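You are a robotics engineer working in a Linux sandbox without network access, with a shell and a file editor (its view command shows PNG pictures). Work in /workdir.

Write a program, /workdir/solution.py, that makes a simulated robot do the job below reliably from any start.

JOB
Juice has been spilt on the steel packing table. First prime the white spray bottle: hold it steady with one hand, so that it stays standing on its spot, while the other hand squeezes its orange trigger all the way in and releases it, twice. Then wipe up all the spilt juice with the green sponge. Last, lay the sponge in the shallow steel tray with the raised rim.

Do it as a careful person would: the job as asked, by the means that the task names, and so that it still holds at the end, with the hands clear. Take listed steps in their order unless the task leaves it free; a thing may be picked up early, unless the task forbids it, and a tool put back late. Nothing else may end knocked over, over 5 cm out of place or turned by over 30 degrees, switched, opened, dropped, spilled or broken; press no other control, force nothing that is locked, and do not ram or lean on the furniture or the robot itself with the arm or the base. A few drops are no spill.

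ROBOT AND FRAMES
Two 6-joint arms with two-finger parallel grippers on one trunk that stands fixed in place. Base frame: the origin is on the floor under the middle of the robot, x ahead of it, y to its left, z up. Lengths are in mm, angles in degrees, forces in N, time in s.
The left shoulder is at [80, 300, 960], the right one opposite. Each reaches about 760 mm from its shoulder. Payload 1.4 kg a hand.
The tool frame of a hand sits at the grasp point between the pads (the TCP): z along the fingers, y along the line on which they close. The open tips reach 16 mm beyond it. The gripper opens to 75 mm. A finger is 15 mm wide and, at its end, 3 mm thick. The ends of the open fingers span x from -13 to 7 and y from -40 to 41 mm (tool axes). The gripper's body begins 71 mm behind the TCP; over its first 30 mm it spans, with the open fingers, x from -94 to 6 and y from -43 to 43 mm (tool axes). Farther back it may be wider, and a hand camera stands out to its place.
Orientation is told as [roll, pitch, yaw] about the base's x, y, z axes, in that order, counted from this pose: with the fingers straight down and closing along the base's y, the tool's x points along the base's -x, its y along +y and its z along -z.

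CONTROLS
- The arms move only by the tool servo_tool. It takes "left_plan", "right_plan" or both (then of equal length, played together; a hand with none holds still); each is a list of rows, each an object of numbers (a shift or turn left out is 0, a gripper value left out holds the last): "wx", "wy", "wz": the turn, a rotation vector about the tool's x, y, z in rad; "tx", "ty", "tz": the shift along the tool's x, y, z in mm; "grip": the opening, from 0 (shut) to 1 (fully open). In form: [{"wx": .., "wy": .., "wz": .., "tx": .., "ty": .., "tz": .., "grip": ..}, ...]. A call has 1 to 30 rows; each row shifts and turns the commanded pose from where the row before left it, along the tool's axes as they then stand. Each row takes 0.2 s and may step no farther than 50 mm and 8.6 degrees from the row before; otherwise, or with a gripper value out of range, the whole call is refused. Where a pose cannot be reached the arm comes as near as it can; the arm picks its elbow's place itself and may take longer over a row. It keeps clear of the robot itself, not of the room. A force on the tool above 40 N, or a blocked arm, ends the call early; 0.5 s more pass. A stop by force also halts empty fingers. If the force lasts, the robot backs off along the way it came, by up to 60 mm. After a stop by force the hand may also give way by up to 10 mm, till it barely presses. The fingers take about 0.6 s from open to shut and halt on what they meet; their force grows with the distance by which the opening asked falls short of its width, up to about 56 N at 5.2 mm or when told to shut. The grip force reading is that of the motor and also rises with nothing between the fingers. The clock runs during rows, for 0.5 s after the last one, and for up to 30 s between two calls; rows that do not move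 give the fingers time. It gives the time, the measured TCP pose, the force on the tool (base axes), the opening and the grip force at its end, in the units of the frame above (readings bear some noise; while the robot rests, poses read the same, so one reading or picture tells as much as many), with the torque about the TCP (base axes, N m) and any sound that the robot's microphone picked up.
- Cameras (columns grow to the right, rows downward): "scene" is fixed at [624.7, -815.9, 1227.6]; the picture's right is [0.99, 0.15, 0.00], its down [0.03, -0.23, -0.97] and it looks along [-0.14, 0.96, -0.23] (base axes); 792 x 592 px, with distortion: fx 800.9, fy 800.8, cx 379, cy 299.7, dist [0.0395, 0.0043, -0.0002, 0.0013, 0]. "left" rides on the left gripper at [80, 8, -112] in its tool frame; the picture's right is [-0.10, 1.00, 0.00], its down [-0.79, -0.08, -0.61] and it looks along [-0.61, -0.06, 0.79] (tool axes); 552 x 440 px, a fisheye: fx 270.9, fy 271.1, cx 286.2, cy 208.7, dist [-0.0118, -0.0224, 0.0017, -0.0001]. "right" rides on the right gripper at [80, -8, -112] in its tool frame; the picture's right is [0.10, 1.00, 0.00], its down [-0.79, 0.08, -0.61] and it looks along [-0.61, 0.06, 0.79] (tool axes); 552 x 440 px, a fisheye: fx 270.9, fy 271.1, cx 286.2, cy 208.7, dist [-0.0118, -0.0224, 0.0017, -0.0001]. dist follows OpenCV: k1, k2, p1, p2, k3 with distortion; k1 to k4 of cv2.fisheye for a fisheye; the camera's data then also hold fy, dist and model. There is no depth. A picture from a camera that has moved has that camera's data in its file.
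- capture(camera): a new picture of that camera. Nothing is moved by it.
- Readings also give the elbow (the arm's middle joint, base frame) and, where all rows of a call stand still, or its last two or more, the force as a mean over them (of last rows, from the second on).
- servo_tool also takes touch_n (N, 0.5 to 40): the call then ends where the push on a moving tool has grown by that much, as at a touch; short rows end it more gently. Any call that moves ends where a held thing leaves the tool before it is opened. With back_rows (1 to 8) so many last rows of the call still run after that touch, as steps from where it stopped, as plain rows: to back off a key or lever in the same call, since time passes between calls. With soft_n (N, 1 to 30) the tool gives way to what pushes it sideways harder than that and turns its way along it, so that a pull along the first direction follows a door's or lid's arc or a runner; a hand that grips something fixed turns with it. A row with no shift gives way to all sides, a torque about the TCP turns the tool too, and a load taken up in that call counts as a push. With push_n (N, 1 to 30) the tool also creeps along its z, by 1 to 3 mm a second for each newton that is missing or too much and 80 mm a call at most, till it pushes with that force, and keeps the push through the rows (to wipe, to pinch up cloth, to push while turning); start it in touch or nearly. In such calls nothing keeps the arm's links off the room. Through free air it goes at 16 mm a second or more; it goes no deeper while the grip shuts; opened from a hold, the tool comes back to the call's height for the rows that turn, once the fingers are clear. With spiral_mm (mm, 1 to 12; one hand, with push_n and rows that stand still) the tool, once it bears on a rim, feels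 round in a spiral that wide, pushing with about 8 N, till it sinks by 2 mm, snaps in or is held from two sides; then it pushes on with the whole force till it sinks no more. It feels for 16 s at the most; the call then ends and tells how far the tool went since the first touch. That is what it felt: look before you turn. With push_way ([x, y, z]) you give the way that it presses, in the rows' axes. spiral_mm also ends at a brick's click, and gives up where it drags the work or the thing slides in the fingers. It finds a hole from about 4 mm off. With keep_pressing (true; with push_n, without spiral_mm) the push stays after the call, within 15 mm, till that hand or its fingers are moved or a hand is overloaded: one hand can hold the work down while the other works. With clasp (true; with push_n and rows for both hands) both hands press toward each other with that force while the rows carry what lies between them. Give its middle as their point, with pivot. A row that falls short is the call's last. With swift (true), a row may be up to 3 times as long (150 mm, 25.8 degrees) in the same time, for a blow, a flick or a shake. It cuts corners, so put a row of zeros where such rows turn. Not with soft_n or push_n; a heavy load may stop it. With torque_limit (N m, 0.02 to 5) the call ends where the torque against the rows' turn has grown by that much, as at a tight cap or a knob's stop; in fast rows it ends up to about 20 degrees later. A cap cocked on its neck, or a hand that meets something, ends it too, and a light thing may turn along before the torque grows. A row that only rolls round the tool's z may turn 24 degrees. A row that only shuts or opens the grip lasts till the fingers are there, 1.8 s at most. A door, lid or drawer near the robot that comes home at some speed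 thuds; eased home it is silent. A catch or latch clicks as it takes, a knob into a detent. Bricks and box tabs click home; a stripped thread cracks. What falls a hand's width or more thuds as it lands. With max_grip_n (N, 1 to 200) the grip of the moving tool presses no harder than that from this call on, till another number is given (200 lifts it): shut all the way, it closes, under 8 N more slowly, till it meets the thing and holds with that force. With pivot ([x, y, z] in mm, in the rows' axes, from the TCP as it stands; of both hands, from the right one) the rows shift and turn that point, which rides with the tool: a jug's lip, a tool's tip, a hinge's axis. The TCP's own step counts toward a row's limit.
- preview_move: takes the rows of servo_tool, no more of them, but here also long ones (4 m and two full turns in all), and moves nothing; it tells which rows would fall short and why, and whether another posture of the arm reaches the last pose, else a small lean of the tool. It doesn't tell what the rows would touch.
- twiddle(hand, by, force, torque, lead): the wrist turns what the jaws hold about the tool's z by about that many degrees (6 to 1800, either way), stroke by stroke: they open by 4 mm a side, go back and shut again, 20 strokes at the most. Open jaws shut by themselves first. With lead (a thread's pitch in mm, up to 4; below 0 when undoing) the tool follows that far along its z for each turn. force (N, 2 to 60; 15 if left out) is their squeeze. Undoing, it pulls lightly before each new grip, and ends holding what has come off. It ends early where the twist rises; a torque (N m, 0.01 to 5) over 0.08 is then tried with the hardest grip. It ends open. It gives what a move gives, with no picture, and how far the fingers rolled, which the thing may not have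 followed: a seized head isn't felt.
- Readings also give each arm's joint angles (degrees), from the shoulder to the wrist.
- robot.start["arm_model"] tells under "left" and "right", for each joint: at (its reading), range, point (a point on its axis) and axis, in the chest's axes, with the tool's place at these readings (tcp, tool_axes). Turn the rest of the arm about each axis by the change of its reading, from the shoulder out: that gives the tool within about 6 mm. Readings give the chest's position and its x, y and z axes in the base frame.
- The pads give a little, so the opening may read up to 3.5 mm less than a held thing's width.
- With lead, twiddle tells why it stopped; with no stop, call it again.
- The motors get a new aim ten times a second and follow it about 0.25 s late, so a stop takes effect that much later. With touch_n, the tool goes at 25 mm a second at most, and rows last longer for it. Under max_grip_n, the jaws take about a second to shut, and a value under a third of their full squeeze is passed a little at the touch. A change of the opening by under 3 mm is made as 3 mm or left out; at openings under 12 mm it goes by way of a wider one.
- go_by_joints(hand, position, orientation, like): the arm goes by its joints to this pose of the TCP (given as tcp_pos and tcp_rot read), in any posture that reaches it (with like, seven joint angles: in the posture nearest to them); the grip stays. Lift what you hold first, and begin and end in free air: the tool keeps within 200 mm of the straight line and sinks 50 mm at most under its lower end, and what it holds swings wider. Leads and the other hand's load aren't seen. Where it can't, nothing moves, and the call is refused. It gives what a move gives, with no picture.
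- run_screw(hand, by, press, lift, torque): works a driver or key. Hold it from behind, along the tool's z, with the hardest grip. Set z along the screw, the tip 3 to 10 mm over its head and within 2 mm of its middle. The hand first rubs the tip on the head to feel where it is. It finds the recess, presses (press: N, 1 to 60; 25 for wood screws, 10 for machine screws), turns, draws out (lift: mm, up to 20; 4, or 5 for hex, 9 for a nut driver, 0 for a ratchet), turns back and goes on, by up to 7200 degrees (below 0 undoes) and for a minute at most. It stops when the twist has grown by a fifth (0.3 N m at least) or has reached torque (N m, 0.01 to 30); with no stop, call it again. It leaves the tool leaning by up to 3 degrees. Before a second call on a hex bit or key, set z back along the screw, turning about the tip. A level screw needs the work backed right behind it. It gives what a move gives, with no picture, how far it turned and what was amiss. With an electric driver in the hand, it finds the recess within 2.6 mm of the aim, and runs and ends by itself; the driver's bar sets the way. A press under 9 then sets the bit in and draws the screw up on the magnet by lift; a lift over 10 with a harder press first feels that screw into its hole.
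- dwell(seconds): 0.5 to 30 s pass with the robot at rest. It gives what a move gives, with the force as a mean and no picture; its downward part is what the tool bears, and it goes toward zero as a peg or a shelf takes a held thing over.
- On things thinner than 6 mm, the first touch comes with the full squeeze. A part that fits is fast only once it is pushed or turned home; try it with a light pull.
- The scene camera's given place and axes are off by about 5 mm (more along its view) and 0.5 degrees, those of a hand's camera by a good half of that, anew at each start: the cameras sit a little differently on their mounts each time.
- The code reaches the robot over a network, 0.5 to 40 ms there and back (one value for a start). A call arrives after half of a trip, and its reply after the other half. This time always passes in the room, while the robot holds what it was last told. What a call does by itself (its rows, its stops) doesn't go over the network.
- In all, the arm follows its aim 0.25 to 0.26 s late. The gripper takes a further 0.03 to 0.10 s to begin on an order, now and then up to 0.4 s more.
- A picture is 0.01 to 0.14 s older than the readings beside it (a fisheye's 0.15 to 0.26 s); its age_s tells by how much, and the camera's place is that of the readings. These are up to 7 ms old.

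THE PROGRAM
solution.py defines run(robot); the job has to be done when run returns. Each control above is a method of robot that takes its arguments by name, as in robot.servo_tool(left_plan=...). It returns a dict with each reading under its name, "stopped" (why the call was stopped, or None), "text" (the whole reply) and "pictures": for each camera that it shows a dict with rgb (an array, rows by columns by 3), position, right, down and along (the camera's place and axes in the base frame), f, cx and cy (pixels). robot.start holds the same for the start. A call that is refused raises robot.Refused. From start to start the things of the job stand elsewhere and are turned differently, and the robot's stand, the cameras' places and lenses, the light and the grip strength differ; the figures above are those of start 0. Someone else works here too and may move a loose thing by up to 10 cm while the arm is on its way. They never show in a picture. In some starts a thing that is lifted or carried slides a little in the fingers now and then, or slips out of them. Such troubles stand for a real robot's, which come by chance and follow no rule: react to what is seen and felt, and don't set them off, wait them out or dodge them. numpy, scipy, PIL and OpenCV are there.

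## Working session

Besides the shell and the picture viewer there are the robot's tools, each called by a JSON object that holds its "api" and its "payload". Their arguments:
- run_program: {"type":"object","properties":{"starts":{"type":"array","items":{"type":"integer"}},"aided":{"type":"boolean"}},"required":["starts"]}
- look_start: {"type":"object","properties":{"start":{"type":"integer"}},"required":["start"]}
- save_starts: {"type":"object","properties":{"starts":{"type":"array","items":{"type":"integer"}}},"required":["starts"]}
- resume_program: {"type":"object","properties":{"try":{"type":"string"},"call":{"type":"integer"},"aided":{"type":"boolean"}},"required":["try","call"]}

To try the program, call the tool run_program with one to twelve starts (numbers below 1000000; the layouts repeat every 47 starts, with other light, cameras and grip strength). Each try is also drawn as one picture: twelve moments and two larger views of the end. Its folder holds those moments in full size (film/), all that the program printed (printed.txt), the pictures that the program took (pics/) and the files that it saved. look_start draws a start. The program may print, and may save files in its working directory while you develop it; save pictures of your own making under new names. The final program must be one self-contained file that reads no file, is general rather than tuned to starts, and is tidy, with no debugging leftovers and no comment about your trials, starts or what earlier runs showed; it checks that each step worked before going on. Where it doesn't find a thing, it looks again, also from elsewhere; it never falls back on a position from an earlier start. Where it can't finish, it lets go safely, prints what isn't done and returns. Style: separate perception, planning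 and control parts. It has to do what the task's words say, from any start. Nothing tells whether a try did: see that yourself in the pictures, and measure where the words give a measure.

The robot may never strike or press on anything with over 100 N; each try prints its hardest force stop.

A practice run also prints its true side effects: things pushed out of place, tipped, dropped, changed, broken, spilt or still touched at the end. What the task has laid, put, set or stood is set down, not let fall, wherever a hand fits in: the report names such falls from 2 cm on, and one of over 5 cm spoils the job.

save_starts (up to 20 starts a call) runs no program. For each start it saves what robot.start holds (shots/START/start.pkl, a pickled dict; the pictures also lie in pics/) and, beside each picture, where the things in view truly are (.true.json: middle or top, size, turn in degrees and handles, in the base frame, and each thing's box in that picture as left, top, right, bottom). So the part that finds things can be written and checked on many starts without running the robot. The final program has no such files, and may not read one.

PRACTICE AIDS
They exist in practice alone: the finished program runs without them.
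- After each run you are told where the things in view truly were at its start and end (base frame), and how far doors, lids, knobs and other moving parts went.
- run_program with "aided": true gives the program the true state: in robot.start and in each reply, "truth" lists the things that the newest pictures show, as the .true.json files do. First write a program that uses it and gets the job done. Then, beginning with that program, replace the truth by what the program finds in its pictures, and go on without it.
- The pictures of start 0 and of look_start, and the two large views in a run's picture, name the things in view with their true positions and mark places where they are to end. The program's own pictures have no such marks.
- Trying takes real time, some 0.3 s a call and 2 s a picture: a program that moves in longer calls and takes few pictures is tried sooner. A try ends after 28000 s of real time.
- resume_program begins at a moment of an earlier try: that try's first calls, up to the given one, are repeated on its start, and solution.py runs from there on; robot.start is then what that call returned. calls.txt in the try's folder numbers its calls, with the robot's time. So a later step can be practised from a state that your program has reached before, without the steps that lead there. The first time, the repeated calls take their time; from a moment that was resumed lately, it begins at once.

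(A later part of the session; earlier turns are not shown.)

```bash
cd /workdir && cat src/e_plan.py
```

```text
# =============================================================================
# PLANNING
# =============================================================================

PROHIBITIVE = 100.0
STANDOFF = 85.0
LEEWAYS = ((0, 0), (8, 28), (25, 50), (200, 90))
LANE_WIDTH = 45.0
SPONGE_GRIP = 33.0
VIA_LOW, VIA_HIGH = np.radians([-40, -25, 30, -75, 15, -100]), np.radians([60, 90, 150, 78, 165, 100])


class Setback(Exception):
    """A step cannot go on as things stand."""


class Field:
    """The distance from some parts, tabulated."""

    MARGIN = 80.0

    def __init__(self, parts, step):
        corners = np.vstack([part.corners for part in parts])
        self.low, self.step = corners.min(0) - self.MARGIN, step
        inside = np.zeros(((corners.max(0) + self.MARGIN - self.low) / step).astype(int), bool)
        for part in parts:
            first, last = ((limit - self.low) // step for limit in (part.corners.min(0), part.corners.max(0)))
            cells = lattice(*map(np.arange, first, last + 2))
            for face in part.faces:
                cells = cells[(self.low + cells * step) @ face[:3] + face[3] < 0.4 * step]
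            inside[tuple(cells.astype(int).T)] = True
        self.table = np.float32(ndimage.distance_transform_edt(~inside) * step)

    def __call__(self, frame, points):
        cells = (apply(inverse(frame), points) - self.low) / self.step
        near = ((cells > 0) & (cells < np.array(self.table.shape) - 1)).all(-1)
        distance = np.full(near.shape, self.MARGIN)
        distance[near] = ndimage.map_coordinates(self.table, cells[near].T, order=1)
        return distance


@lru_cache(maxsize=None)
def field(name):
    return Field(*{"bottle": (BOTTLE, 2.0), "head": (BOTTLE[2:4], 2.0), "trigger": (TRIGGER, 2.0),
                   "sponge": (SPONGE, 3.0), "sealer": (SEALER + SEALER_LINK, 3.0), "tray": (TRAY, 4.0)}[name])


def shortfall(value, least, ample):
    """A cost that grows from 0 at an ample value to 3 at the least, and is prohibitive below that."""
    lack = np.maximum(ample - value, 0) / (ample - least)
    return np.where(lack <= 1, 3 * lack ** 2, PROHIBITIVE + 10 * lack)


def ball_gap(first, second):
    """The least distance between two sets of balls, each a pair of centres (..., n, 3) and radii."""
    (a, radii_a), (b, radii_b) = first, second
    a, b = (np.broadcast_to(c, np.broadcast_shapes(a.shape[:-2], b.shape[:-2], (1,)) + c.shape[-2:]) for c in (a, b))
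    return np.array([(cdist(*pair) - radii_a[:, None] - radii_b).min() for pair in zip(a, b)])


def clear_of(name, balls, which=slice(None)):
    """How far some of the balls, given in a thing's frame, stay from it."""
    return (field(name)(pose(), balls[0][..., which, :]) - balls[1][which]).min(-1)


Load = namedtuple("Load", "name hand grasp opening")


class Scene:
    """The things on the table, the spill and the arms' joint offsets, as the planners take them."""

    def __init__(self, places, offsets, spill):
        self.places, self.offsets, self.spill = places, offsets, spill

    def without(self, name):
        return Scene({key: frame for key, frame in self.places.items() if key != name}, self.offsets, self.spill)

    def reach(self, hand, tools):
        """Joints for the poses, and a cost of their nearness to the arm's limits."""
        joints, spare, room = solve(hand, tools, self.offsets[hand])
        return joints, shortfall(spare, 3, 20) + shortfall(room, 2, 12)

    def clearance(self, balls, above_table=slice(None)):
        """How far sets of balls stay from the things, and some of them from the table."""
        centres, radii = balls
        distance = np.full(centres.shape[:-1], Field.MARGIN)
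        distance[..., above_table] = centres[..., above_table, 2] - TABLE_Z
        for name, frame in self.places.items():
            distance = np.minimum(distance, field(name)(frame, centres))
        return (distance - radii).min(-1)

    def arm_cost(self, hand, tools, opening):
        joints, cost = self.reach(hand, tools)
        return cost + shortfall(self.clearance(arm_balls(hand, joints, opening), BEHIND_FINGERS), 8, 25)

    def thing_cost(self, name, frames):
        return shortfall(self.without(name).clearance((apply(frames, SKIN[name]), 0), slice(0)), 5, 18)

    def load_cost(self, load, frames):
        """The cost of holding a load at each of the frames."""
        return (self.without(load.name).arm_cost(load.hand, frames @ load.grasp, load.opening)
                + self.thing_cost(load.name, frames))

    def from_spill(self, frames):
        return cdist(frames[:, :2, 3], self.spill[::5, :2]).min(1, initial=math.inf)


def evolve(cost, population, random, generations=10):
    """The cheapest row of numbers from -1 to 1 that an evolution of the population finds, and its cost."""
    costs = cost(population)
    for spread in np.geomspace(0.25, 0.03, generations):
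        best = np.argsort(costs)[:30]
        young = np.repeat(population[best], 8, 0)
        young = np.clip(young + random.normal(0, spread, young.shape) * (random.random(young.shape) < 0.5), -1, 1)
        population, costs = np.vstack([population[best], young]), np.r_[costs[best], cost(young)]
    return population[costs.argmin()], costs.min()


# ----- the two grasps on the bottle, in its frame -----

Grasps = namedtuple("Grasps", "tool width cost")


def squeeze_grasps(u):
    """Pinches across trigger and collar, for numbers u (n, 5) from -1 to 1."""
    skew, dip, roll, height = 36 * u[:, 1], 5 + 30 * u[:, 2], 22 * u[:, 3], 199 + 5 * u[:, 4]
    axes = aim(np.where(u[:, 0] < 0, -90, 90) + skew, dip, roll)
    down, across, ahead = axes[:, :, 0], axes[:, :, 1] * np.sign(axes[:, :1, 1]), axes[:, :, 2]
    front = 47 * across[:, 0] + 7 * np.abs(across[:, 1]) + np.maximum(3 * across[:, 2], 12 * across[:, 2])
    back = -COLLAR_RADIUS + np.minimum(8 * across[:, 2], 16 * across[:, 2])
    position = (height[:, None] * UP + across * (front + back)[:, None] / 2 + down * 44 * down[:, :1]
                + ahead * (np.maximum(44 * ahead[:, :1], 0) - 8))
    cost = (skew / 20) ** 2 + (dip / 30) ** 2 + (roll / 14) ** 2 + ((height - 201) / 6) ** 2
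    return Grasps(pose(axes, position), front - back, cost)


def hold_grasps(u):
    """Grasps on the body, shoulder or head, for numbers u (n, 4) from -1 to 1."""
    azimuth, dip, on_head = 200 * u[:, 0], 15 + 45 * u[:, 1], u[:, 2] > 0.4
    height = np.where(on_head, 255.0, 40 + 100 * (u[:, 2] + 1))
    levels = np.arange(40, 185, 5)
    sections = np.array([bottle_section(z, 96) for z in levels] + [oval(0, 38, 12.4, 12, 96) + (7, 0, 0)])
    rim = sections[np.searchsorted(levels, height)] @ (1, 1j, 0) * np.exp(-1j * np.radians(azimuth))[:, None]
    nearest = rim.real.min(1)
    tips = nearest + 14 + (u[:, 3] + 1) / 2 * -nearest
    rows, slip, contacts = np.arange(len(u)), 0, []
    for side in (-1, 1):
        index = np.where(rim.real < tips[:, None] - 3, side * rim.imag, -np.inf).argmax(1)
        contacts.append((rim[rows, index], rim[rows, (index + 1) % 96] - rim[rows, index - 1]))
    (first, _), (second, _) = contacts
    skew = np.degrees(np.abs(np.angle((second - first) / 1j)))
    for contact, tangent in contacts:
        slant = np.degrees(np.abs(np.arcsin(np.cos(np.angle(tangent / (second - first))))))
        slip = np.maximum(slip, slant * (contact.real > tips - 8))
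    skew = np.where(on_head, np.maximum(skew, 2 * np.abs(wrap(azimuth, 180))), skew)
    middle = (tips + 0.5j * (first + second).imag) * np.exp(1j * np.radians(azimuth))
    cost = (shortfall(-skew, -16, 0) + shortfall(-slip, -22, -4) + 1.0 * on_head + (dip / 60) ** 2
            + shortfall(tips - nearest, 10, 30))
    return Grasps(pose(aim(azimuth, dip), stacked(middle.real, middle.imag, height - dip / 8)) @ shift(z=-FINGER_TIP),
                  (second - first).imag, cost)


def approach_cost(scene, hand, bottle, grasps, thorough):
    """The cost of bringing the open hand to grasps on a bottle that stands so."""
    if not thorough:
        return grasps.cost + scene.reach(hand, bottle @ grasps.tool)[1]
    arm = [scene.without("bottle").arm_cost(hand, bottle @ grasps.tool @ shift(z=-back), FULL_OPENING)
           for back in (0, 30, STANDOFF)]
    sweep = [hand_balls(grasps.tool @ shift(z=-back), FULL_OPENING) for back in (0, 10, 25)]
    return (grasps.cost + np.max(arm, 0) + shortfall(clear_of("bottle", sweep[0], BEHIND_FINGERS), 7, 16)
            + shortfall(np.min([clear_of("bottle", balls, FINGERS) for balls in sweep], 0), 3, 7))


def hold_cost(scene, hand, u, thorough=True):
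    grasps = hold_grasps(u)
    cost = approach_cost(scene, hand, scene.places["bottle"], grasps, thorough)
    if thorough:
        cost += shortfall(clear_of("trigger", hand_balls(grasps.tool, grasps.width), FINGERS), 4, 8)
    return cost


def squeeze_cost(scene, hand, bottle, u, thorough=True, holder_balls=None):
    grasps = squeeze_grasps(u)
    cost = approach_cost(scene, hand, bottle, grasps, thorough)
    if thorough:
        squeezed = hand_balls(shift(x=-TRIGGER_STROKE / 2) @ grasps.tool, grasps.width - TRIGGER_STROKE)
        cost += shortfall(clear_of("head", squeezed, FINGERS), 3, 7)
    if holder_balls is not None:
        postures = [solve(hand, bottle @ grasps.tool @ shift(z=-back))[0] for back in (0, 25, 60)]
        gaps = [ball_gap(holder_balls, arm_balls(hand, joints, FULL_OPENING)) for joints in postures]
        cost += 1.5 * shortfall(np.min(gaps, 0), 9, 25)
    return cost


def promising(cost, width, random):
    """Many rows of numbers from -1 to 1, drawn from among the cheaper ones."""
    numbers = random.uniform(-1, 1, (30000, width))
    for thorough, count in ((False, 1500), (True, 150)):
        numbers = numbers[np.argsort(cost(numbers, thorough) + random.uniform(0, 15, len(numbers)))[:count]]
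    return numbers[(150 * random.random(1200) ** 2).astype(int)]


def one(grasps, numbers):
    return Grasps(*(values[0] for values in grasps(numbers[None])))


Priming = namedtuple("Priming", "cost holder hold squeeze stand")


def plan_roles(scene, holder, leeway, random):
    """The best hold for one hand and squeeze for the other, with the bottle within leeway (mm, degrees)."""
    spot, squeezer = scene.places["bottle"], OTHER[holder]

    def stands(u):
        nearer = -leeway[0] * (u[:, :2] + 1) / 2
        return shift(nearer[:, 0], nearer[:, 1] * np.sign(spot[1, 3])) @ spot @ upright(0, 0, 0, leeway[1] * u[:, 2])

    def stand_cost(u, thorough=True, holder_balls=None):
        frames = stands(u[:, 5:])
        cost = squeeze_cost(scene, squeezer, frames, u[:, :5], thorough, holder_balls)
        cost += np.linalg.norm((frames - spot)[:, :3] * (40, 0, 0, 1), axis=(1, 2)) / (3 + leeway[0] / 20)
        if thorough and leeway[0]:
            cost += scene.thing_cost("bottle", frames) + shortfall(scene.from_spill(frames), 45, 75)
        return cost

    def whole_cost(u):
        holds = hold_grasps(u[:, :4])
        tools = stands(u[:, 9:]) @ holds.tool
        balls = arm_balls(holder, solve(holder, tools)[0], holds.width)
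        cost = hold_cost(scene, holder, u[:, :4]) + stand_cost(u[:, 4:], True, balls)
        return cost + (scene.without("bottle").arm_cost(holder, tools, holds.width) if leeway[0] else 0)

    guesses = np.hstack([promising(partial(hold_cost, scene, holder), 4, random), promising(stand_cost, 8, random)])
    best, cost = evolve(whole_cost, guesses, random)
    return Priming(cost, holder, one(hold_grasps, best[:4]), best[4:9], inverse(spot) @ stands(best[None, 9:])[0])


def plan_priming(scene, random):
    """How to prime the bottle where it stands or, only if the two hands cannot both get at it there,
    turned or brought nearer by as little as will do. The stand is given in the bottle's frame."""
    for leeway in LEEWAYS:
        plan = min((plan_roles(scene, holder, leeway, random) for holder in HANDS), key=lambda plan: plan.cost)
        if plan.cost < PROHIBITIVE:
            return plan
    raise Setback("no way was found for both hands to get at the bottle")


def revise_squeeze(scene, hand, numbers, holder_balls, random):
    """The planned squeeze, suited to where the bottle and the holding hand have turned out to be."""
    def cost(u):
        return (squeeze_cost(scene, hand, scene.places["bottle"], u, True, holder_balls)
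                + 2 * np.abs(u - numbers).sum(1))

    best, least = evolve(cost, np.tile(numbers, (30, 1)), random, 6)
    if least >= PROHIBITIVE:
        raise Setback("the second hand cannot get at the trigger")
    return one(squeeze_grasps, best)


def plan_hold(scene, goal, random):
    """A hand and a hold for taking the bottle to goal."""
    def cost(hand, u, thorough=True):
        holds = hold_grasps(u)
        return hold_cost(scene, hand, u, thorough) + approach_cost(scene, hand, goal, holds, thorough)

    choices = [(*evolve(partial(cost, hand), promising(partial(cost, hand), 4, random), random), hand) for hand in HANDS]
    best, least, hand = min(choices, key=lambda choice: choice[1])
    if least >= PROHIBITIVE:
        raise Setback("no hand can take the bottle back")
    return hand, one(hold_grasps, best)


# ----- the sponge -----

def put_cost(scene, load, frames):
    """The cost of lowering a load to each of the frames and letting go, or of taking it from there."""
    opened = load._replace(opening=FULL_OPENING)
    return np.max([scene.load_cost(opened, shift(z=height) @ frames) for height in (0, 35, 70)], 0)


def headings(hand, point):
    """Yaws of the sponge that a hand may manage at a point."""
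    return bearing(point[:2] - (TURRET_X, SIDE[hand] * TURRET_Y)) + np.arange(-60, 61, 12)


def plan_strokes(wet, scene, load):
    """Poses of the sponge that take it sideways over the wet points, lane by lane, and their cost."""
    choices = []
    for yaw, aside in lattice(headings(load.hand, wet.mean(0)), (-20, 0, 20)):
        frame = upright(*wet.mean(0), yaw)
        along, across, _ = apply(inverse(frame), wet).T
        borders = np.linspace(along.min() - 8, along.max() + 8, math.ceil((np.ptp(along) + 16) / LANE_WIDTH) + 1)
        stops = np.linspace(across.min() - 14, across.max() + 14, 11)
        path, costs, missed = [], [0], np.ones(len(wet), bool)
        for index, lane in enumerate((borders[1:] + borders[:-1]) / 2 + aside):
            frames = frame @ shift(lane, stops)
            cost = scene.load_cost(load, frames)
            runs = ndimage.label(cost < PROHIBITIVE)[0]
            if runs.any():
                run = runs == np.bincount(runs)[1:].argmax() + 1
                path += list(frames[run][::(-1) ** index])
                costs += list(cost[run])
                missed &= (np.abs(along - lane) > 32) | (np.abs(across[:, None] - stops[run]).min(1) > 15)
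        choices.append((np.mean(costs) + abs(aside) / 10 + 40 * missed.mean() + PROHIBITIVE * missed.all(), path))
    return min(choices, key=lambda choice: choice[0])


def plan_laying(scene, load):
    """The pose for the sponge in the tray, and its cost."""
    tray = scene.places["tray"]
    x, y, yaw = lattice(np.arange(-30, 31, 10), np.arange(-20, 21, 10), headings(load.hand, tray[:3, 3])).T
    frames = tray @ upright(x, y, TRAY_FLOOR, yaw - bearing(tray[:3, 0]))
    cost = put_cost(scene, load, frames) + (x ** 2 + y ** 2) / 15 ** 2
    return cost.min(), frames[cost.argmin()]


def sponge_grasp(end, dip, back):
    """A grasp across the sponge, with the fingertips well above the table."""
    axes = aim(0, dip)
    return upright(0, 0, 0, end) @ pose(axes, (-back, 0, 8 - (axes @ (5, 0, FINGER_TIP))[2]))


def plan_rest(scene, load, table):
    """A pose for the sponge on the table's known part (a hull), off the spill and handy for the tray."""
    middle = scene.spill.mean(0)
    x, y, yaw = lattice(*[middle[axis] + np.arange(-160, 161, 20) for axis in (0, 1)], headings(load.hand, middle)).T
    frames = upright(x, y, TABLE_Z, yaw)
    inside = -(stacked(x, y, 1) @ table.equations.T).max(1)
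    cost = shortfall(inside, 20, 40) + shortfall(scene.from_spill(frames), 65, 80) + scene.from_spill(frames) / 30
    nearer = "left" if scene.places["tray"][1, 3] > 0 else "right"
    cost += np.minimum(scene.reach(nearer, frames @ sponge_grasp(0, 46, 4))[1], 20)
    frames, cost = frames[cost < PROHIBITIVE], cost[cost < PROHIBITIVE]
    cost += put_cost(scene, load, frames)
    if cost.min(initial=PROHIBITIVE) >= PROHIBITIVE:
        raise Setback("there is no room to put the sponge aside")
    return frames[cost.argmin()]


def plan_sponge_grasp(scene, use):
    """The hand and grasp that serve best for taking the sponge and for a use (a planner)."""
    choices = []
    for hand in HANDS:
        for end, dip, back in lattice((0, 180), (41, 45, 50, 57, 65), (3, 13, 23)):
            load = Load("sponge", hand, sponge_grasp(end, dip, back), SPONGE_GRIP)
            cost = put_cost(scene, load, scene.places["sponge"]) + (back / 12) ** 2 + ((dip - 60) / 15) ** 2
            if cost < PROHIBITIVE:
                choices.append((cost + use(scene, load)[0], load))
    cost, load = min(choices, key=lambda choice: choice[0], default=(PROHIBITIVE, None))
    if cost >= PROHIBITIVE:
        raise Setback("no hand can take the sponge to where it is needed")
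    return load


# ----- ways through free air -----

def find_way(scene, hand, start, goal, other_arm, random):
    """Tool poses that lead from the joints start to the joints goal, clear of all."""
    def margin(joints):
        balls = arm_balls(hand, joints, FULL_OPENING)
        return np.minimum(scene.clearance(balls), ball_gap(balls, other_arm))

    def leg(first, second):
        return np.linspace(first, second, 2 + int(np.abs(second - first).max() / math.radians(2.5)))[1:]

    def passable(joints):
        away = cdist(forward(hand, joints)[0][:, :3, 3], forward(hand, ends)[0][:, :3, 3])
        return (margin(joints) > np.minimum(28, (at_ends - 3 + 0.08 * away).min(1))).all()

    ends = np.array([start, goal])
    at_ends = margin(ends)
    for attempt in range(400 if at_ends[1] > 4 else 0):
        detour = random.normal(0, 1, (2, 6)) * math.radians(1.5 * math.sqrt(attempt))
        stops = np.linspace(start, goal, 4)[1:3] + detour * 0.5 + detour[::-1] * 0.5 * (attempt % 2)
        stops = [start, *np.clip(stops, np.minimum(VIA_LOW, ends.min(0)), np.maximum(VIA_HIGH, ends.max(0))), goal]
        joints = np.vstack([leg(*pair) for pair in zip(stops, stops[1:])])
        if passable(joints[::5]) and passable(joints):
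            return list(forward(hand, joints)[0])
    raise Setback(f"the {hand} hand has no clear way")


def find_carry(scene, load, start, goal, random):
    """Poses of a load that lead from start to goal at their height, with the load and the arm clear of all."""
    shares = np.linspace(0, 1, 21)
    line = np.array([between(start, goal, share) for share in shares])
    bulges = np.array([np.interp(shares, np.linspace(0, 1, 5), knots) for knots in np.eye(5)[1:4]]).T

    def paths(u):
        x, y, yaw = np.moveaxis(bulges @ u.reshape(-1, 3, 3) * (110, 110, 50), -1, 0)
        turns = upright(0, 0, 0, yaw.ravel()).reshape(*yaw.shape, 4, 4)
        return shift(x, y) @ line @ turns

    def cost(u):
        along = scene.load_cost(load, paths(u)[:, 1:-1])
        return along.max(1) + along.mean(1) + 3 * np.abs(u).sum(1)

    best = np.zeros(9)
    if cost(best[None])[0] > 2 * scene.load_cost(load, line[[0, -1]]).max() + 2:
        best = evolve(cost, random.normal(0, 0.3, (300, 9)).clip(-1, 1), random)[0]
    if cost(best[None])[0] >= PROHIBITIVE:
        raise Setback(f"there is no clear way for the {load.name}")
    return list(paths(best[None])[0])
```

```bash
cd /workdir && cat src/f_control.py dev/logger.py dev/lib.py dev/util.py
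```

```text
# =============================================================================
# CONTROL
# =============================================================================

class Arms:
    """Moves the hands to true poses, going by the readings and the estimate of their errors."""

    def __init__(self, robot):
        self.robot, self.readings, self.estimate = robot, dict(robot.start), Estimate()

    def joints(self, hand):
        return np.radians(np.delete(self.readings[hand + "_joint angles"], 2))

    def read_pose(self, hand):
        rotation = Rotation.from_euler("xyz", self.readings[hand + "_tcp_rot"], degrees=True).as_matrix()
        return pose(rotation @ FINGERS_DOWN, self.readings[hand + "_tcp_pos"])

    def tool(self, hand):
        return self.estimate.tool(hand, self.joints(hand))

    def opening(self, hand):
        return self.readings[hand + "_width"]

    def balls(self, hand):
        joints = self.joints(hand) + self.estimate.offsets(hand)
        centres, radii = arm_balls(hand, joints, self.opening(hand))
        return apply(self.tool(hand) @ inverse(forward(hand, joints)[0]), centres), radii

    def servo(self, hand, poses, openings=None, **options):
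        """Steps through poses, given as the motors read them; tells whether it got to the last."""
        rows = []
        for index, (before, after) in enumerate(zip([self.read_pose(hand)] + poses, poses)):
            step = inverse(before) @ after
            rows.append(dict(zip(("tx", "ty", "tz", "wx", "wy", "wz"), map(float, difference(step, pose())))))
            if openings is not None:
                rows[-1]["grip"] = float(np.clip(openings[index] / FULL_OPENING, 0, 1))
        for first in range(0, len(rows), 30):
            reply = self.robot.servo_tool(**{hand + "_plan": rows[first:first + 30]}, **options)
            self.readings.update(reply)
            if reply["stopped"] or "out of reach" in reply["text"]:
                LOG("servo stop", hand, reply["stopped"], [l for l in reply["text"].split("\n") if "reach" in l])
                return False
        return True

    def follow(self, hand, tools, step=35.0, **options):
        """Moves along true poses by step mm a row at most, and comes to rest."""
        here = self.read_pose(hand)
        corners = [here] + [self.estimate.reading(hand, tool) for tool in tools]
        rows = np.r_[0, np.cumsum([np.max(np.divide(gap(*pair), (step, min(step / 4, 7)))) + 1e-6
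                                   for pair in zip(corners, corners[1:])])]
        marks = np.interp(np.linspace(0, rows[-1], math.ceil(rows[-1]) + 1)[1:-1], rows, range(len(rows)))
        poses = [between(corners[int(mark)], corners[int(mark) + 1], mark % 1) for mark in marks]
        return self.servo(hand, poses + [corners[-1]] * 3, **options)

    def settle(self, hand, tool):
        """Moves straight to a true pose and makes up for what the soft joints fall short. The last
        millimetres are left to the wrist, which sticks the least."""
        for _ in range(6):
            here = self.tool(hand)
            error = (inverse(here) @ tool)[:3, 3]
            if abs(error[2]) > 2.5 or math.hypot(*error[:2]) > 6 or gap(here, tool)[1] > 3:
                target = tool
            elif math.hypot(*error[:2]) > 1:
                joints = solve(hand, here)[0]
                rate = slope(lambda q: forward(hand, q)[0][:3, 3], joints)[:, 3:5]
                joints[3:5] += np.linalg.lstsq(rate, here[:3, :3] @ error, rcond=None)[0]
                target = forward(hand, joints)[0]
            else:
                break
            if not self.follow(hand, [target], 12):
                break
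        if gap(self.tool(hand), tool)[0] > 5:
            raise Setback(f"the {hand} hand did not get to where it was sent")

    def nudge(self, hand, vector, step=12.0):
        """Shifts a hand's aim; against something firm, that changes how hard it presses."""
        return self.follow(hand, [shift(*vector) @ self.tool(hand)], step)

    def grip(self, hand, opening, force=200):
        self.servo(hand, [self.read_pose(hand)] * 2, [opening] * 2, max_grip_n=force)
        return self.opening(hand)

    def grip_force(self, hand):
        return self.readings[hand + "_finger_force"]

import pickle as _pickle, time as _time
class _Log:
    def __init__(s, robot):
        s._r = robot; s.start = robot.start; s.Refused = robot.Refused; s.log = [("start", {}, robot.start)]
    def __getattr__(s, name):
        f = getattr(s._r, name)
        def g(**kw):
            r = f(**kw); s.log.append((name, kw, r)); return r
        return g
    def dump(s):
        _pickle.dump([(a, b, dict(c)) for a, b, c in s.log], open("log.pkl", "wb"))
_inner_run = run
def run(robot):
    global _LOG
    _LOG = r = _Log(robot)
    try: _inner_run(r)
    finally:
        r.dump(); print("cpu", round(_time.process_time(), 1), "calls", len(r.log))
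_LINES=[]
def LOG(*a):
    np.set_printoptions(precision=1,suppress=True,linewidth=200,legacy='1.25')
    open("log.txt","a").write("%d %.0fs "%(len(_LOG.log)-1,[r for _,_,r in _LOG.log if "time_s" in r][-1]["time_s"])+" ".join(str(round(x,2)) if isinstance(x,float) else str(x) for x in a)+"\n")
import sys,glob as _g
for _f in sorted(_g.glob('/workdir/src/[a-z]_*.py')): exec(compile(open(_f).read(),_f,'exec'))
from util import load,pics,snum,save,tile,allstarts,pickle,glob,rect,grid
np.set_printoptions(precision=1,suppress=True,linewidth=200)
def rd(r,h): return pose(Rotation.from_euler('xyz',r[h+'_tcp_rot'],degrees=True).as_matrix()@FINGERS_DOWN,r[h+'_tcp_pos'])
def rq(r,h): return np.radians(np.delete(r[h+'_joint angles'],2))
def mkview(c,p,r):
    v=View(p)
    for h in HANDS:
        C,R=arm_balls(h,rq(r,h),r[h+'_width']);v.hide(C,R+(4 if h==c else 18))
    return v
def truth(s):
    d,T=load(s%47);b=T['spray bottle'];c=T['sponge']['centre'];t=T['shallow steel tray'];a=T['third spray bottle trigger']['axis']
    return dict(bottle=upright(*b['centre'][:2],900,bearing(a)-90)@shift(x=-2.2),sponge=upright(c[0],c[1],900,20),tray=upright(*t['centre'][:2],900,t['yaw']),sealer=upright(c[0]+283,c[1]-107,900,90))
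def draw(v,items,sc=3,pad=25,box=None):
    im=cv2.resize(v.rgb,None,fx=sc,fy=sc,interpolation=cv2.INTER_CUBIC);A=[]
    for parts,F in items:
        P,_,o=outline(parts,apply(inverse(F),v.eye),max(1.2,2*np.linalg.norm(apply(F,parts[-1].corners[0])-v.eye)/v.focal[0]));px=v.project(apply(F,P));px=px[v.shows(px)];A.append(px)
        for x,y in px: cv2.circle(im,(int(round((x+.5)*sc-.5)),int(round((y+.5)*sc-.5))),1,(0,255,255) if parts[0].colour not in('blue','green') else (255,0,255),-1)
    A=np.vstack(A)
    if len(A) and pad is not None:
        lo=np.maximum(A.min(0)-pad,0).astype(int)*sc;hi=(A.max(0)+pad).astype(int)*sc;im=im[lo[1]:hi[1],lo[0]:hi[0]]
    return im[::-1,::-1]
def err(F,G): return np.r_[F[:3,3]-G[:3,3],np.degrees(turn_vector(F[:3,:3]@G[:3,:3].T))]
def jac(h,q):
    T=forward(h,q)[0];return np.array([err(forward(h,q+1e-4*e)[0],T) for e in np.eye(6)]).T/np.degrees(1e-4)
def calview(c,p,r):
    v=mkview(c,p,r);w,I=square_up(v,np.eye(3),4. if c!='scene' else .6)
    if c=='scene': v.frame=pose(turn(w)@v.frame[:3,:3],v.eye);v.doubt=(6,.2);return v
    q=rq(r,c);T=forward(c,q)[0];M=inverse(T)@v.frame;dq=np.zeros(6)
    for i in range(3):
        e=np.degrees(turn_vector(turn(w)@T[:3,:3]@forward(c,q+dq)[0][:3,:3].T));dq[3:]+=np.radians(np.linalg.solve(jac(c,q+dq)[3:,3:],e))
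    v.tool=forward(c,q+dq)[0];v.frame=v.tool@M;v.doubt=(6,.3);v.dq=dq;return v
def fitsz(im,w,h):
    s=min(w/im.shape[1],h/im.shape[0]);return cv2.resize(im,None,fx=s,fy=s,interpolation=cv2.INTER_AREA)
def LOG(*a): print(*a)
import json,pickle,glob,os,numpy as np,cv2
from PIL import Image
def load(s):
    d=pickle.load(open(f'/workdir/shots/{s}/start.pkl','rb'))
    T={}
    for c in ['left','right','scene']:
        for t in json.load(open(f'/workdir/shots/{s}/pics/000_{c}.true.json'))['things']: T[t['name']]=t
    return d,T
def allstarts(): return sorted(int(x) for x in os.listdir('/workdir/shots'))
def proj(p,P):
    R=np.array([p['right'],p['down'],p['along']])
    q=(np.asarray(P,float)-p['position'])@R.T
    k=p['dist']
    if p['model']=='fisheye':
        r=np.hypot(q[...,0],q[...,1])+1e-9; th=np.arctan2(r,q[...,2]); t2=th*th
        td=th*(1+t2*(k[0]+t2*(k[1]+t2*(k[2]+t2*k[3]))))
        x=q[...,0]/r*td;y=q[...,1]/r*td
    else:
        a=q[...,0]/q[...,2];b=q[...,1]/q[...,2];r2=a*a+b*b
        g=1+r2*(k[0]+r2*(k[1]+r2*k[4]))
        x=a*g+2*k[2]*a*b+k[3]*(r2+2*a*a);y=b*g+k[2]*(r2+2*b*b)+2*k[3]*a*b
    return np.stack([x*p['f']+p['cx'],y*p['fy']+p['cy']],-1)
def rect(p,o,u,v,ur,vr,sc):
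    U,V=np.meshgrid(np.arange(ur[0],ur[1],1/sc),np.arange(vr[1],vr[0],-1/sc))
    P=np.asarray(o,float)+U[...,None]*np.asarray(u,float)+V[...,None]*np.asarray(v,float)
    m=proj(p,P).astype(np.float32)
    return cv2.remap(p['rgb'],m[...,0],m[...,1],cv2.INTER_CUBIC)
def grid(im,ur,vr,sc,step=20):
    im=im.copy();ov=im.copy()
    for a in range(int(np.ceil(ur[0]/step))*step,int(ur[1]),step):
        x=int((a-ur[0])*sc);cv2.line(ov,(x,0),(x,im.shape[0]),(0,255,255),1)
    for a in range(int(np.ceil(vr[0]/step))*step,int(vr[1]),step):
        y=int((vr[1]-a)*sc);cv2.line(ov,(0,y),(im.shape[1],y),(0,255,255),1)
    im=cv2.addWeighted(im,.7,ov,.3,0)
    for a in range(int(np.ceil(ur[0]/step))*step,int(ur[1]),step):
        cv2.putText(im,str(a),(int((a-ur[0])*sc)+1,10),0,.35,(255,255,0))
    for a in range(int(np.ceil(vr[0]/step))*step,int(vr[1]),step):
        cv2.putText(im,str(a),(0,int((vr[1]-a)*sc)-1),0,.35,(255,255,0))
    return im
def save(im,n='/tmp/v.png'): Image.fromarray(im).save(n)
def tile(ims,nc):
    h=max(i.shape[0] for i in ims);w=max(i.shape[1] for i in ims)
    nr=(len(ims)+nc-1)//nc
    W=np.zeros((nr*h,nc*w,3),np.uint8)
    for k,i in enumerate(ims): W[k//nc*h:k//nc*h+i.shape[0],k%nc*w:k%nc*w+i.shape[1]]=i
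    return W
def pics(run):
    L=pickle.load(open(run+'/log.pkl','rb'));last=None;P=[]
    for i,(n,k,r) in enumerate(L):
        if 'left_tcp_pos' in r: last=r
        for c,p in r['pictures'].items(): P.append((c,p,last,r.get('truth')))
    return P
def snum(run): return int(run.split('start')[-1].split('_')[0])
```

```bash
cd /workdir && cat src/g_job.py
```

```text
# Poses for the left and the right hand from which to look, in the order in which they are tried.
TABLE_VIEWS = [(pose(aim(-25, 58), (370, 150, 1120)), pose(aim(10, 58), (370, -190, 1120))),
               (pose(aim(-45, 62), (340, 90, 1120)), pose(aim(30, 64), (330, -230, 1120))),
               (pose(aim(-5, 66), (310, 210, 1110)), pose(aim(-12, 50), (390, -120, 1150)))]
BOTTLE_VIEWS = [(pose(aim(-10, 22), (360, 220, 1150)), pose(aim(40, 22), (340, -100, 1150))),
                (pose(aim(-35, 26), (380, 350, 1170)), pose(aim(20, 26), (330, 0, 1190))),
                (pose(aim(-30, 15), (330, 120, 1130)), pose(aim(45, 15), (380, -230, 1130)))]


class Worker:
    """Looks round, and takes hold of things, moves them and lets go of them."""

    def __init__(self, robot):
        self.arms = Arms(robot)
        self.eyes, self.estimate = Eyes(self.arms), self.arms.estimate
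        self.random = np.random.default_rng(0)
        self.loads, self.ways_out = {}, {}

    def scene(self):
        return Scene({name: self.estimate.place(name) for name in self.estimate.known},
                     {hand: self.estimate.offsets(hand).copy() for hand in HANDS}, self.eyes.spill)

    def raise_hands(self):
        for hand in HANDS:
            tool = self.arms.tool(hand)
            if tool[2, 3] < TABLE_Z + 100:
                self.arms.follow(hand, [pose(aim(bearing(-tool[:3, 0]), 85), (*tool[:2, 3], TABLE_Z + 115))])

    def travel(self, hand, tool):
        here = self.arms.tool(hand)
        if max(gap(here, tool)) < 12:
            return
        way = find_way(self.scene(), hand, solve(hand, here)[0], solve(hand, tool)[0],
                       self.arms.balls(OTHER[hand]), self.random)
        if not self.arms.follow(hand, way):
            raise Setback(f"the {hand} hand was stopped on its way")

    def look_from(self, tools):
        for hand, tool in zip(HANDS, tools):
            with suppress(Setback):
                self.travel(hand, tool)
        return [self.eyes.look(hand) for hand in HANDS]

    def survey(self, names, vantages):
        """Looks from one pair of poses after the other until all the named things are found."""
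        for tools in vantages:
            views = self.look_from(tools)
            if "sealer" in self.estimate.known:
                for view in views:
                    self.eyes.track("sealer", view)
            else:
                self.eyes.find("sealer", views)
            names = [name for name in names if not self.eyes.find(name, views)]
            if not names:
                return views
        raise Setback("not found: " + ", ".join(names))

    def confirm(self, hand, name):
        """Makes sure with a hand's camera that a thing still stands where it was seen."""
        expected, view = self.estimate.place(name), self.eyes.look(hand)
        if not (self.eyes.track(name, view) or self.eyes.find(name, [view])):
            raise Setback(f"the {name} is not where it was")
        if max(gap(expected, self.estimate.place(name))) > 12:
            raise Setback(f"the {name} has moved")

    def close_in(self, hand, name, stages):
        """Takes the open hand through poses in a thing's frame, looking at the thing at each."""
        self.travel(hand, self.estimate.place(name) @ stages[0])
        self.confirm(hand, name)
        self.ways_out[hand] = self.estimate.place(name) @ stages[0]
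        for stage in stages[1:]:
            self.arms.settle(hand, self.estimate.place(name) @ stage)
            self.confirm(hand, name)
            self.arms.settle(hand, self.estimate.place(name) @ stage)

    def load_pose(self, load):
        return self.arms.tool(load.hand) @ inverse(load.grasp)

    def check_hold(self, load):
        if self.arms.grip_force(load.hand) < 2.5 or self.arms.opening(load.hand) < load.opening - 12:
            del self.loads[load.hand]
            raise Setback(f"the {load.name} is not in the hand")

    def let_go(self, hand):
        """Lowers what the hand holds until it rests on something, opens the hand and backs away."""
        load = self.loads.pop(hand, None)
        if load:
            height = self.load_pose(load)[2, 3] - TABLE_Z
            if height > 4:
                self.arms.nudge(hand, -height * UP, 6)
            self.estimate.move(load.name, self.load_pose(load), 5)
        if self.arms.opening(hand) < FULL_OPENING - 2:
            self.arms.grip(hand, FULL_OPENING)
        if hand in self.ways_out:
            self.arms.follow(hand, [self.ways_out.pop(hand)], 12)


class Primer:
    """Primes the bottle with both hands."""

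    HOLD_FORCE, CARRY_FORCE, LIFT = 15, 30, 7.0

    def __init__(self, worker):
        self.worker, self.arms, self.estimate = worker, worker.arms, worker.estimate
        self.spot, self.squeezes = None, 0

    def close_in(self, hand, grasp):
        self.worker.close_in(hand, "bottle", [grasp.tool @ shift(z=-back) for back in (STANDOFF, 40, 0)])

    def take_hold(self, hand, hold, force):
        self.close_in(hand, hold)
        bottle = self.estimate.place("bottle")
        if self.spot is None:
            self.spot = bottle
        load = Load("bottle", hand, inverse(bottle) @ self.arms.tool(hand), hold.width)
        self.arms.grip(hand, hold.width + 12)
        if abs(self.arms.grip(hand, 0, force) - hold.width) > 9:
            raise Setback("the hand has not closed on the bottle")
        LOG("hold", hold.width, self.arms.opening(hand), self.arms.grip_force(hand))
        self.estimate.move("bottle", bottle, 2.5)
        self.worker.loads[hand] = load
        return load

    def move_bottle(self, load, goal):
        """Takes the bottle to goal, barely off the table, and stands it there."""
        worker, lift = self.worker, shift(z=self.LIFT)
        start = self.estimate.place("bottle")
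        path = find_carry(worker.scene(), load, lift @ start, lift @ goal, worker.random)
        for frame in path[::2 if gap(start, goal)[0] > 50 else 10] + [goal]:
            self.arms.settle(load.hand, frame @ load.grasp)
            worker.ways_out[load.hand] = frame @ load.grasp @ shift(z=-STANDOFF)
            self.estimate.move("bottle", frame, 1.5)
            worker.check_hold(load)

    def squeeze(self, hand, grasp):
        """One squeeze and release. The hand follows the trigger, so that the finger behind the collar stays put."""
        arms, bottle = self.arms, self.estimate.place("bottle")
        start = arms.tool(hand)
        backward = start[:3, 1] * -np.sign(start[:3, 1] @ bottle[:3, 0])
        openings = np.arange(grasp.width, 32, -4.0)
        moved = 0.0
        for opening, step in zip(openings, [0.0] + [2.0] * len(openings)):
            arms.servo(hand, [shift(*step * backward) @ arms.read_pose(hand)], [opening])
            moved += step
            LOG("squeeze", opening, arms.opening(hand), arms.grip_force(hand))
            if arms.grip_force(hand) > 22:
                break
        width = arms.grip(hand, 0, 45)
        LOG("squeezed", width, arms.grip_force(hand))
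        self.worker.eyes.look(hand)
        here = arms.read_pose(hand)
        shares = np.linspace(0.2, 1, 5)
        arms.servo(hand, [shift(*-moved * share * backward) @ here for share in shares], width + 4 + 2 * moved * shares)
        arms.grip(hand, FULL_OPENING)
        if not 2 * COLLAR_RADIUS + 1 < width < grasp.width - 8:
            raise Setback("the trigger has not gone all the way in")
        self.squeezes += 1

    def prime(self):
        worker = self.worker
        worker.survey(["bottle"], BOTTLE_VIEWS)
        if self.squeezes < 2:
            plan = plan_priming(worker.scene(), worker.random)
            LOG("plan", plan.cost, plan.holder, plan.hold.tool[:3, 3], plan.squeeze * 10, difference(plan.stand, pose()) * [1, 1, 1, 57, 57, 57])
            moves, hand = max(gap(plan.stand, pose())) > 1, OTHER[plan.holder]
            load = self.take_hold(plan.holder, plan.hold, self.CARRY_FORCE if moves else self.HOLD_FORCE)
            if moves:
                self.move_bottle(load, self.estimate.place("bottle") @ plan.stand)
            worker.travel(hand, self.estimate.place("bottle") @ one(squeeze_grasps, plan.squeeze).tool @ shift(z=-STANDOFF))
            worker.confirm(hand, "bottle")
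            grasp = revise_squeeze(worker.scene(), hand, plan.squeeze, self.arms.balls(load.hand), worker.random)
            self.close_in(hand, grasp)
            while self.squeezes < 2:
                worker.check_hold(load)
                self.arms.settle(hand, self.estimate.place("bottle") @ grasp.tool)
                self.squeeze(hand, grasp)
                self.estimate.move("bottle", self.estimate.place("bottle"), 2)
                worker.confirm(hand, "bottle")
            worker.let_go(hand)
            worker.travel(hand, BOTTLE_VIEWS[0][HANDS.index(hand)])
        elif self.astray():
            load = self.take_hold(*plan_hold(worker.scene(), self.spot, worker.random), self.CARRY_FORCE)
        else:
            return
        if self.astray():
            self.move_bottle(load, self.spot)
        worker.let_go(load.hand)
        worker.confirm(load.hand, "bottle")

    def astray(self):
        return max(gap(self.estimate.place("bottle"), self.spot)) > 10


class Wiper:
    """Wipes up the spill and puts the sponge away."""

    CARRY_HEIGHT, PRESS = 34.0, 12.0

    def __init__(self, worker):
        self.worker, self.arms, self.estimate = worker, worker.arms, worker.estimate
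        self.wet, self.table = None, None

    def take_sponge(self, use):
        worker = self.worker
        load = plan_sponge_grasp(worker.scene(), use)
        LOG("sponge grasp", load.hand, load.grasp[:3, 2:].T.ravel())
        worker.close_in(load.hand, "sponge", [shift(z=height) @ load.grasp for height in (70, 36, 0)])
        self.arms.grip(load.hand, load.opening)
        LOG("sponge held", self.arms.opening(load.hand), self.arms.grip_force(load.hand))
        worker.loads[load.hand] = load
        worker.check_hold(load)
        return load

    def move_sponge(self, load, start, goal):
        """Lifts the sponge a little, carries it over goal and lowers it there."""
        worker, lift = self.worker, shift(z=self.CARRY_HEIGHT)
        path = [frame @ load.grasp for frame in find_carry(worker.scene(), load, lift @ start, lift @ goal, worker.random)]
        self.arms.settle(load.hand, path[0])
        self.arms.follow(load.hand, path[1:], 15)
        worker.ways_out[load.hand] = shift(z=36) @ self.arms.tool(load.hand)
        worker.check_hold(load)
        self.arms.settle(load.hand, shift(z=8) @ goal @ load.grasp)
        worker.check_hold(load)
        self.arms.nudge(load.hand, -10 * UP, 5)

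    def wipe_once(self):
        worker = self.worker
        load = self.take_sponge(partial(plan_strokes, self.wet))
        strokes, rest = plan_strokes(self.wet, worker.scene(), load)[1], plan_rest(worker.scene(), load, self.table)
        self.move_sponge(load, self.estimate.place("sponge"), strokes[0])
        self.arms.nudge(load.hand, -self.PRESS * UP, 6)
        sunk = shift(z=worker.load_pose(load)[2, 3] - TABLE_Z)
        LOG("pressed", sunk[2, 3], self.arms.readings[load.hand + "_ft_force"], len(strokes))
        self.arms.follow(load.hand, [sunk @ frame @ load.grasp for frame in strokes + strokes[::-1]], 10)
        LOG("wiped", worker.load_pose(load)[:3, 3] - strokes[0][:3, 3], self.arms.readings[load.hand + "_ft_force"], self.arms.grip_force(load.hand))
        self.arms.nudge(load.hand, (self.PRESS + 10) * UP)
        worker.check_hold(load)
        self.move_sponge(load, strokes[0], rest)
        worker.let_go(load.hand)

    def inspect(self):
        """Finds sponge and tray anew, and what is left of the juice."""
        eyes = self.worker.eyes
        views = self.worker.survey(["sponge", "tray"], TABLE_VIEWS)
        screens = eyes.screens("spill") + [(part, self.estimate.place("tray")) for part in TRAY]
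        juice, shown = zip(*(juice_near(view, eyes.spill, screens) for view in views))
        self.wet = np.vstack([*juice, eyes.spill[~np.any(shown, 0)]])
        LOG("inspect", [len(j) for j in juice], [round(s.mean(), 2) for s in shown], len(self.wet))
        if self.table is None:
            corners = [apply(frame, part.corners) for part, frame in screens if part.colour != "dark"]
            self.table = ConvexHull(np.vstack(corners + [eyes.spill])[:, :2])

    def sponge_in_tray(self):
        corners = apply(inverse(self.estimate.place("tray")) @ self.estimate.place("sponge"), SPONGE[0].corners)
        return (np.abs(corners[:, :2]) < TRAY_SIZE[:2] / 2 - 10).all()

    def wipe(self):
        self.inspect()
        for _ in range(4):
            if not len(self.wet):
                return
            self.wipe_once()
            self.inspect()
        raise Setback("some juice will not come off")

    def put_away(self):
        worker = self.worker
        self.inspect()
        if not self.sponge_in_tray():
            load = self.take_sponge(plan_laying)
            self.move_sponge(load, self.estimate.place("sponge"), plan_laying(worker.scene(), load)[1])
            worker.let_go(load.hand)
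            self.inspect()
        if not self.sponge_in_tray():
            raise Setback("the sponge does not lie in the tray")


def run(robot):
    worker = Worker(robot)
    primer, wiper = Primer(worker), Wiper(worker)
    steps = [("finding the things", partial(worker.survey, ["sponge", "tray", "spill"], TABLE_VIEWS)),
             ("priming the bottle", primer.prime),
             ("wiping up the juice", wiper.wipe),
             ("laying the sponge in the tray", wiper.put_away)]
    worker.raise_hands()
    for index, (title, step) in enumerate(steps):
        for _ in range(4):
            try:
                step()
                break
            except (Setback, robot.Refused) as setback:
                print(f"{title}: {setback}")
                LOG("SETBACK", title, setback)
                for hand in sorted(HANDS, key=worker.loads.__contains__):
                    worker.let_go(hand)
        else:
            print("Not done: " + ", ".join(title for title, _ in steps[index:]))
            return
    print("Done.")
```

```bash
cd /workdir && sed -n 18,55p src/d_find.py; cat dev/t7.py dev/t9.py; ls runs; cat dev/moves.py
```

```text
    """Row and column of the highest local maxima of a map."""
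    found = np.argwhere((score == ndimage.maximum_filter(score, 2 * apart + 1)) & (score > least))
    return [tuple(cell) for cell in found[np.argsort(-score[tuple(found.T)])[:count]]]


def rough_poses(view, parts, spot, yaws, shifts):
    """For each yaw, the shift from spot at which the outline best divides the colours: (merit, pose)."""
    colours = np.array([part.colour for part in parts])
    margin = 2.5 * np.linalg.norm(spot + shifts - view.eye, axis=1)[:, None, None] / view.focal[0]
    result = []
    for yaw in yaws:
        frame = upright(*spot, yaw)
        points, outward, owner = outline(parts, apply(inverse(frame), view.eye), 6.0)
        merit = 0
        for colour in np.unique(colours[owner]):
            own = colours[owner] == colour
            inner, outer = (colour_at(view, colour, apply(frame, points[own] + side * outward[own]) + shifts[:, None])
                            for side in (-margin, margin))
            merit += np.nan_to_num(np.clip((inner - outer) / 0.2, -0.3, 1), nan=0.3).sum(1) / math.sqrt(own.sum())
        result.append((merit.max(), shift(*shifts[merit.argmax()]) @ frame))
    return result


def refined(view, parts, rough, count, screens):
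    """The fits that start from the best rough poses."""
    starts = [frame for _, frame in sorted(rough, key=lambda entry: -entry[0])[:count]]
    return [fit(view, parts, frame, doubt_about(view, frame), screens=screens) for frame in starts]


def bottle_rating(sighting):
    return math.sqrt(sighting.share(WHITE_PARTS, 70) * sighting.share(ORANGE_PARTS, 18))


def search_bottle(view, screens):
    """Looks for the bearings of an orange collar on a white neck, then along them for the whole outline."""
    angles = np.radians(bearing(view.frame[:3, 2]) + np.arange(-70, 70, 0.25))
    sights = np.column_stack([np.cos(angles), np.sin(angles), 0 * angles])
    ranges = np.geomspace(110, 800, 70)
from lib import *
import time,os
from multiprocessing import Pool
def desc(T): z=T[:3,2];return 'az%d dip%d roll%d p%s'%(bearing(z),-np.degrees(np.arcsin(z[2])),np.degrees(np.arcsin(T[2,1])),T[:3,3].round().astype(int))
def job(s):
    G=truth(s);sp=G['sealer'][:3,3]+[-185,-42,0]+oval(0,50,35);sc=Scene(G,{h:np.zeros(6) for h in HANDS},sp);t=time.time()
    for lee in (0,25,220):
        p=min((Priming(sc,h,lee) for h in HANDS),key=lambda p:p.cost)
        if p.cost<100:break
    return '%d d%d yaw%d lee%d %.1f %s H[%s] S[%s] %s %.0fs'%(s,np.hypot(*(G['bottle'][:2,3]-[60,-300])),bearing(G['bottle'][:3,0]),lee,p.cost,p.holder[0],desc(p.hold.tool),desc(p.squeeze.tool),err(p.stand,p.spot)[[0,1,5]].round() if lee else '',time.time()-t)
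if __name__=='__main__':
  for n in ('bottle','head','trigger','sponge','sealer','tray'):field(n)
  with Pool(2) as P:
    for o in P.imap(job,[int(a) for a in sys.argv[1:]] or range(47)):print(o,flush=True)
from lib import *
import time
from multiprocessing import Pool
def d(l): return '%s dip%d b%d'%(l.hand[0],round(-np.degrees(np.arcsin(l.grasp[2,2]))),abs(l.grasp[0,3]))
def job(s):
    G=truth(s);g=lattice(np.arange(-50,50,2),np.arange(-35,35,2),(0,));sp=G['sealer'][:3,3]+[-185,-42,0]+g[np.hypot(g[:,0]/52,g[:,1]/38)<1];sc=Scene(G,{h:np.zeros(6) for h in HANDS},sp);t=time.time();R=np.random.default_rng(0);o=str(s);up=shift(z=34)
    H=ConvexHull(np.vstack([apply(G[n],p.corners) for n,S in[('bottle',BOTTLE),('sponge',SPONGE),('sealer',SEALER[:3]),('tray',TRAY)] for p in S])[:,:2])
    try:
        l=plan_sponge_grasp(sc,partial(plan_strokes,sp));c,st=plan_strokes(sp,sc,l);o+=' %s strokes %.1f %d'%(d(l),c,len(st))
        find_carry(sc,l,up@G['sponge'],up@st[0],R)
        r=plan_rest(sc,l,H);o+=' rest %s %d'%((r-G['sealer'])[:2,3],bearing(r[:3,0]));find_carry(sc,l,up@st[0],up@r,R);G['sponge']=r
        l=plan_sponge_grasp(sc,plan_laying);c,F=plan_laying(sc,l);o+=' %s lay %.1f %s'%(d(l),c,(F-G['tray'])[:2,3]);find_carry(sc,l,up@r,up@F,R)
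    except Setback as e: o+=' !!'+str(e)
    return o+' %.0fs'%(time.time()-t)
if __name__=='__main__':
  for n in ('bottle','sponge','sealer','tray'):field(n)
  with Pool(2) as P:
    for o in P.imap(job,[int(a) for a in sys.argv[1:]] or range(47)):print(o,flush=True)
004_start0
005_start1
005_start12
005_start26
005_start29
005_start3
005_start4
006_start0
007_start0
007_start29
008_start29
from lib import *
L=pickle.load(open(sys.argv[1]+'/log.pkl','rb'));last=L[0][2]
for i,(n,k,r) in enumerate(L):
    if n=='servo_tool':
        h=[x for x in k if 'plan' in x][0][:-5];T=rd(last,h);A=T.copy()
        for w in k[h+'_plan']: T=T@pose(turn([w['wx'],w['wy'],w['wz']]),(w['tx'],w['ty'],w['tz']))
        if int(sys.argv[2])<=i<=int(sys.argv[3]): print(i,h[0],len(k[h+'_plan']),'asked',err(T,A),'left',err(T,rd(r,h)),r[h+'_ft_force'],r[h+'_width'],r[h+'_finger_force'])
    if 'time_s' in r:last=r
```

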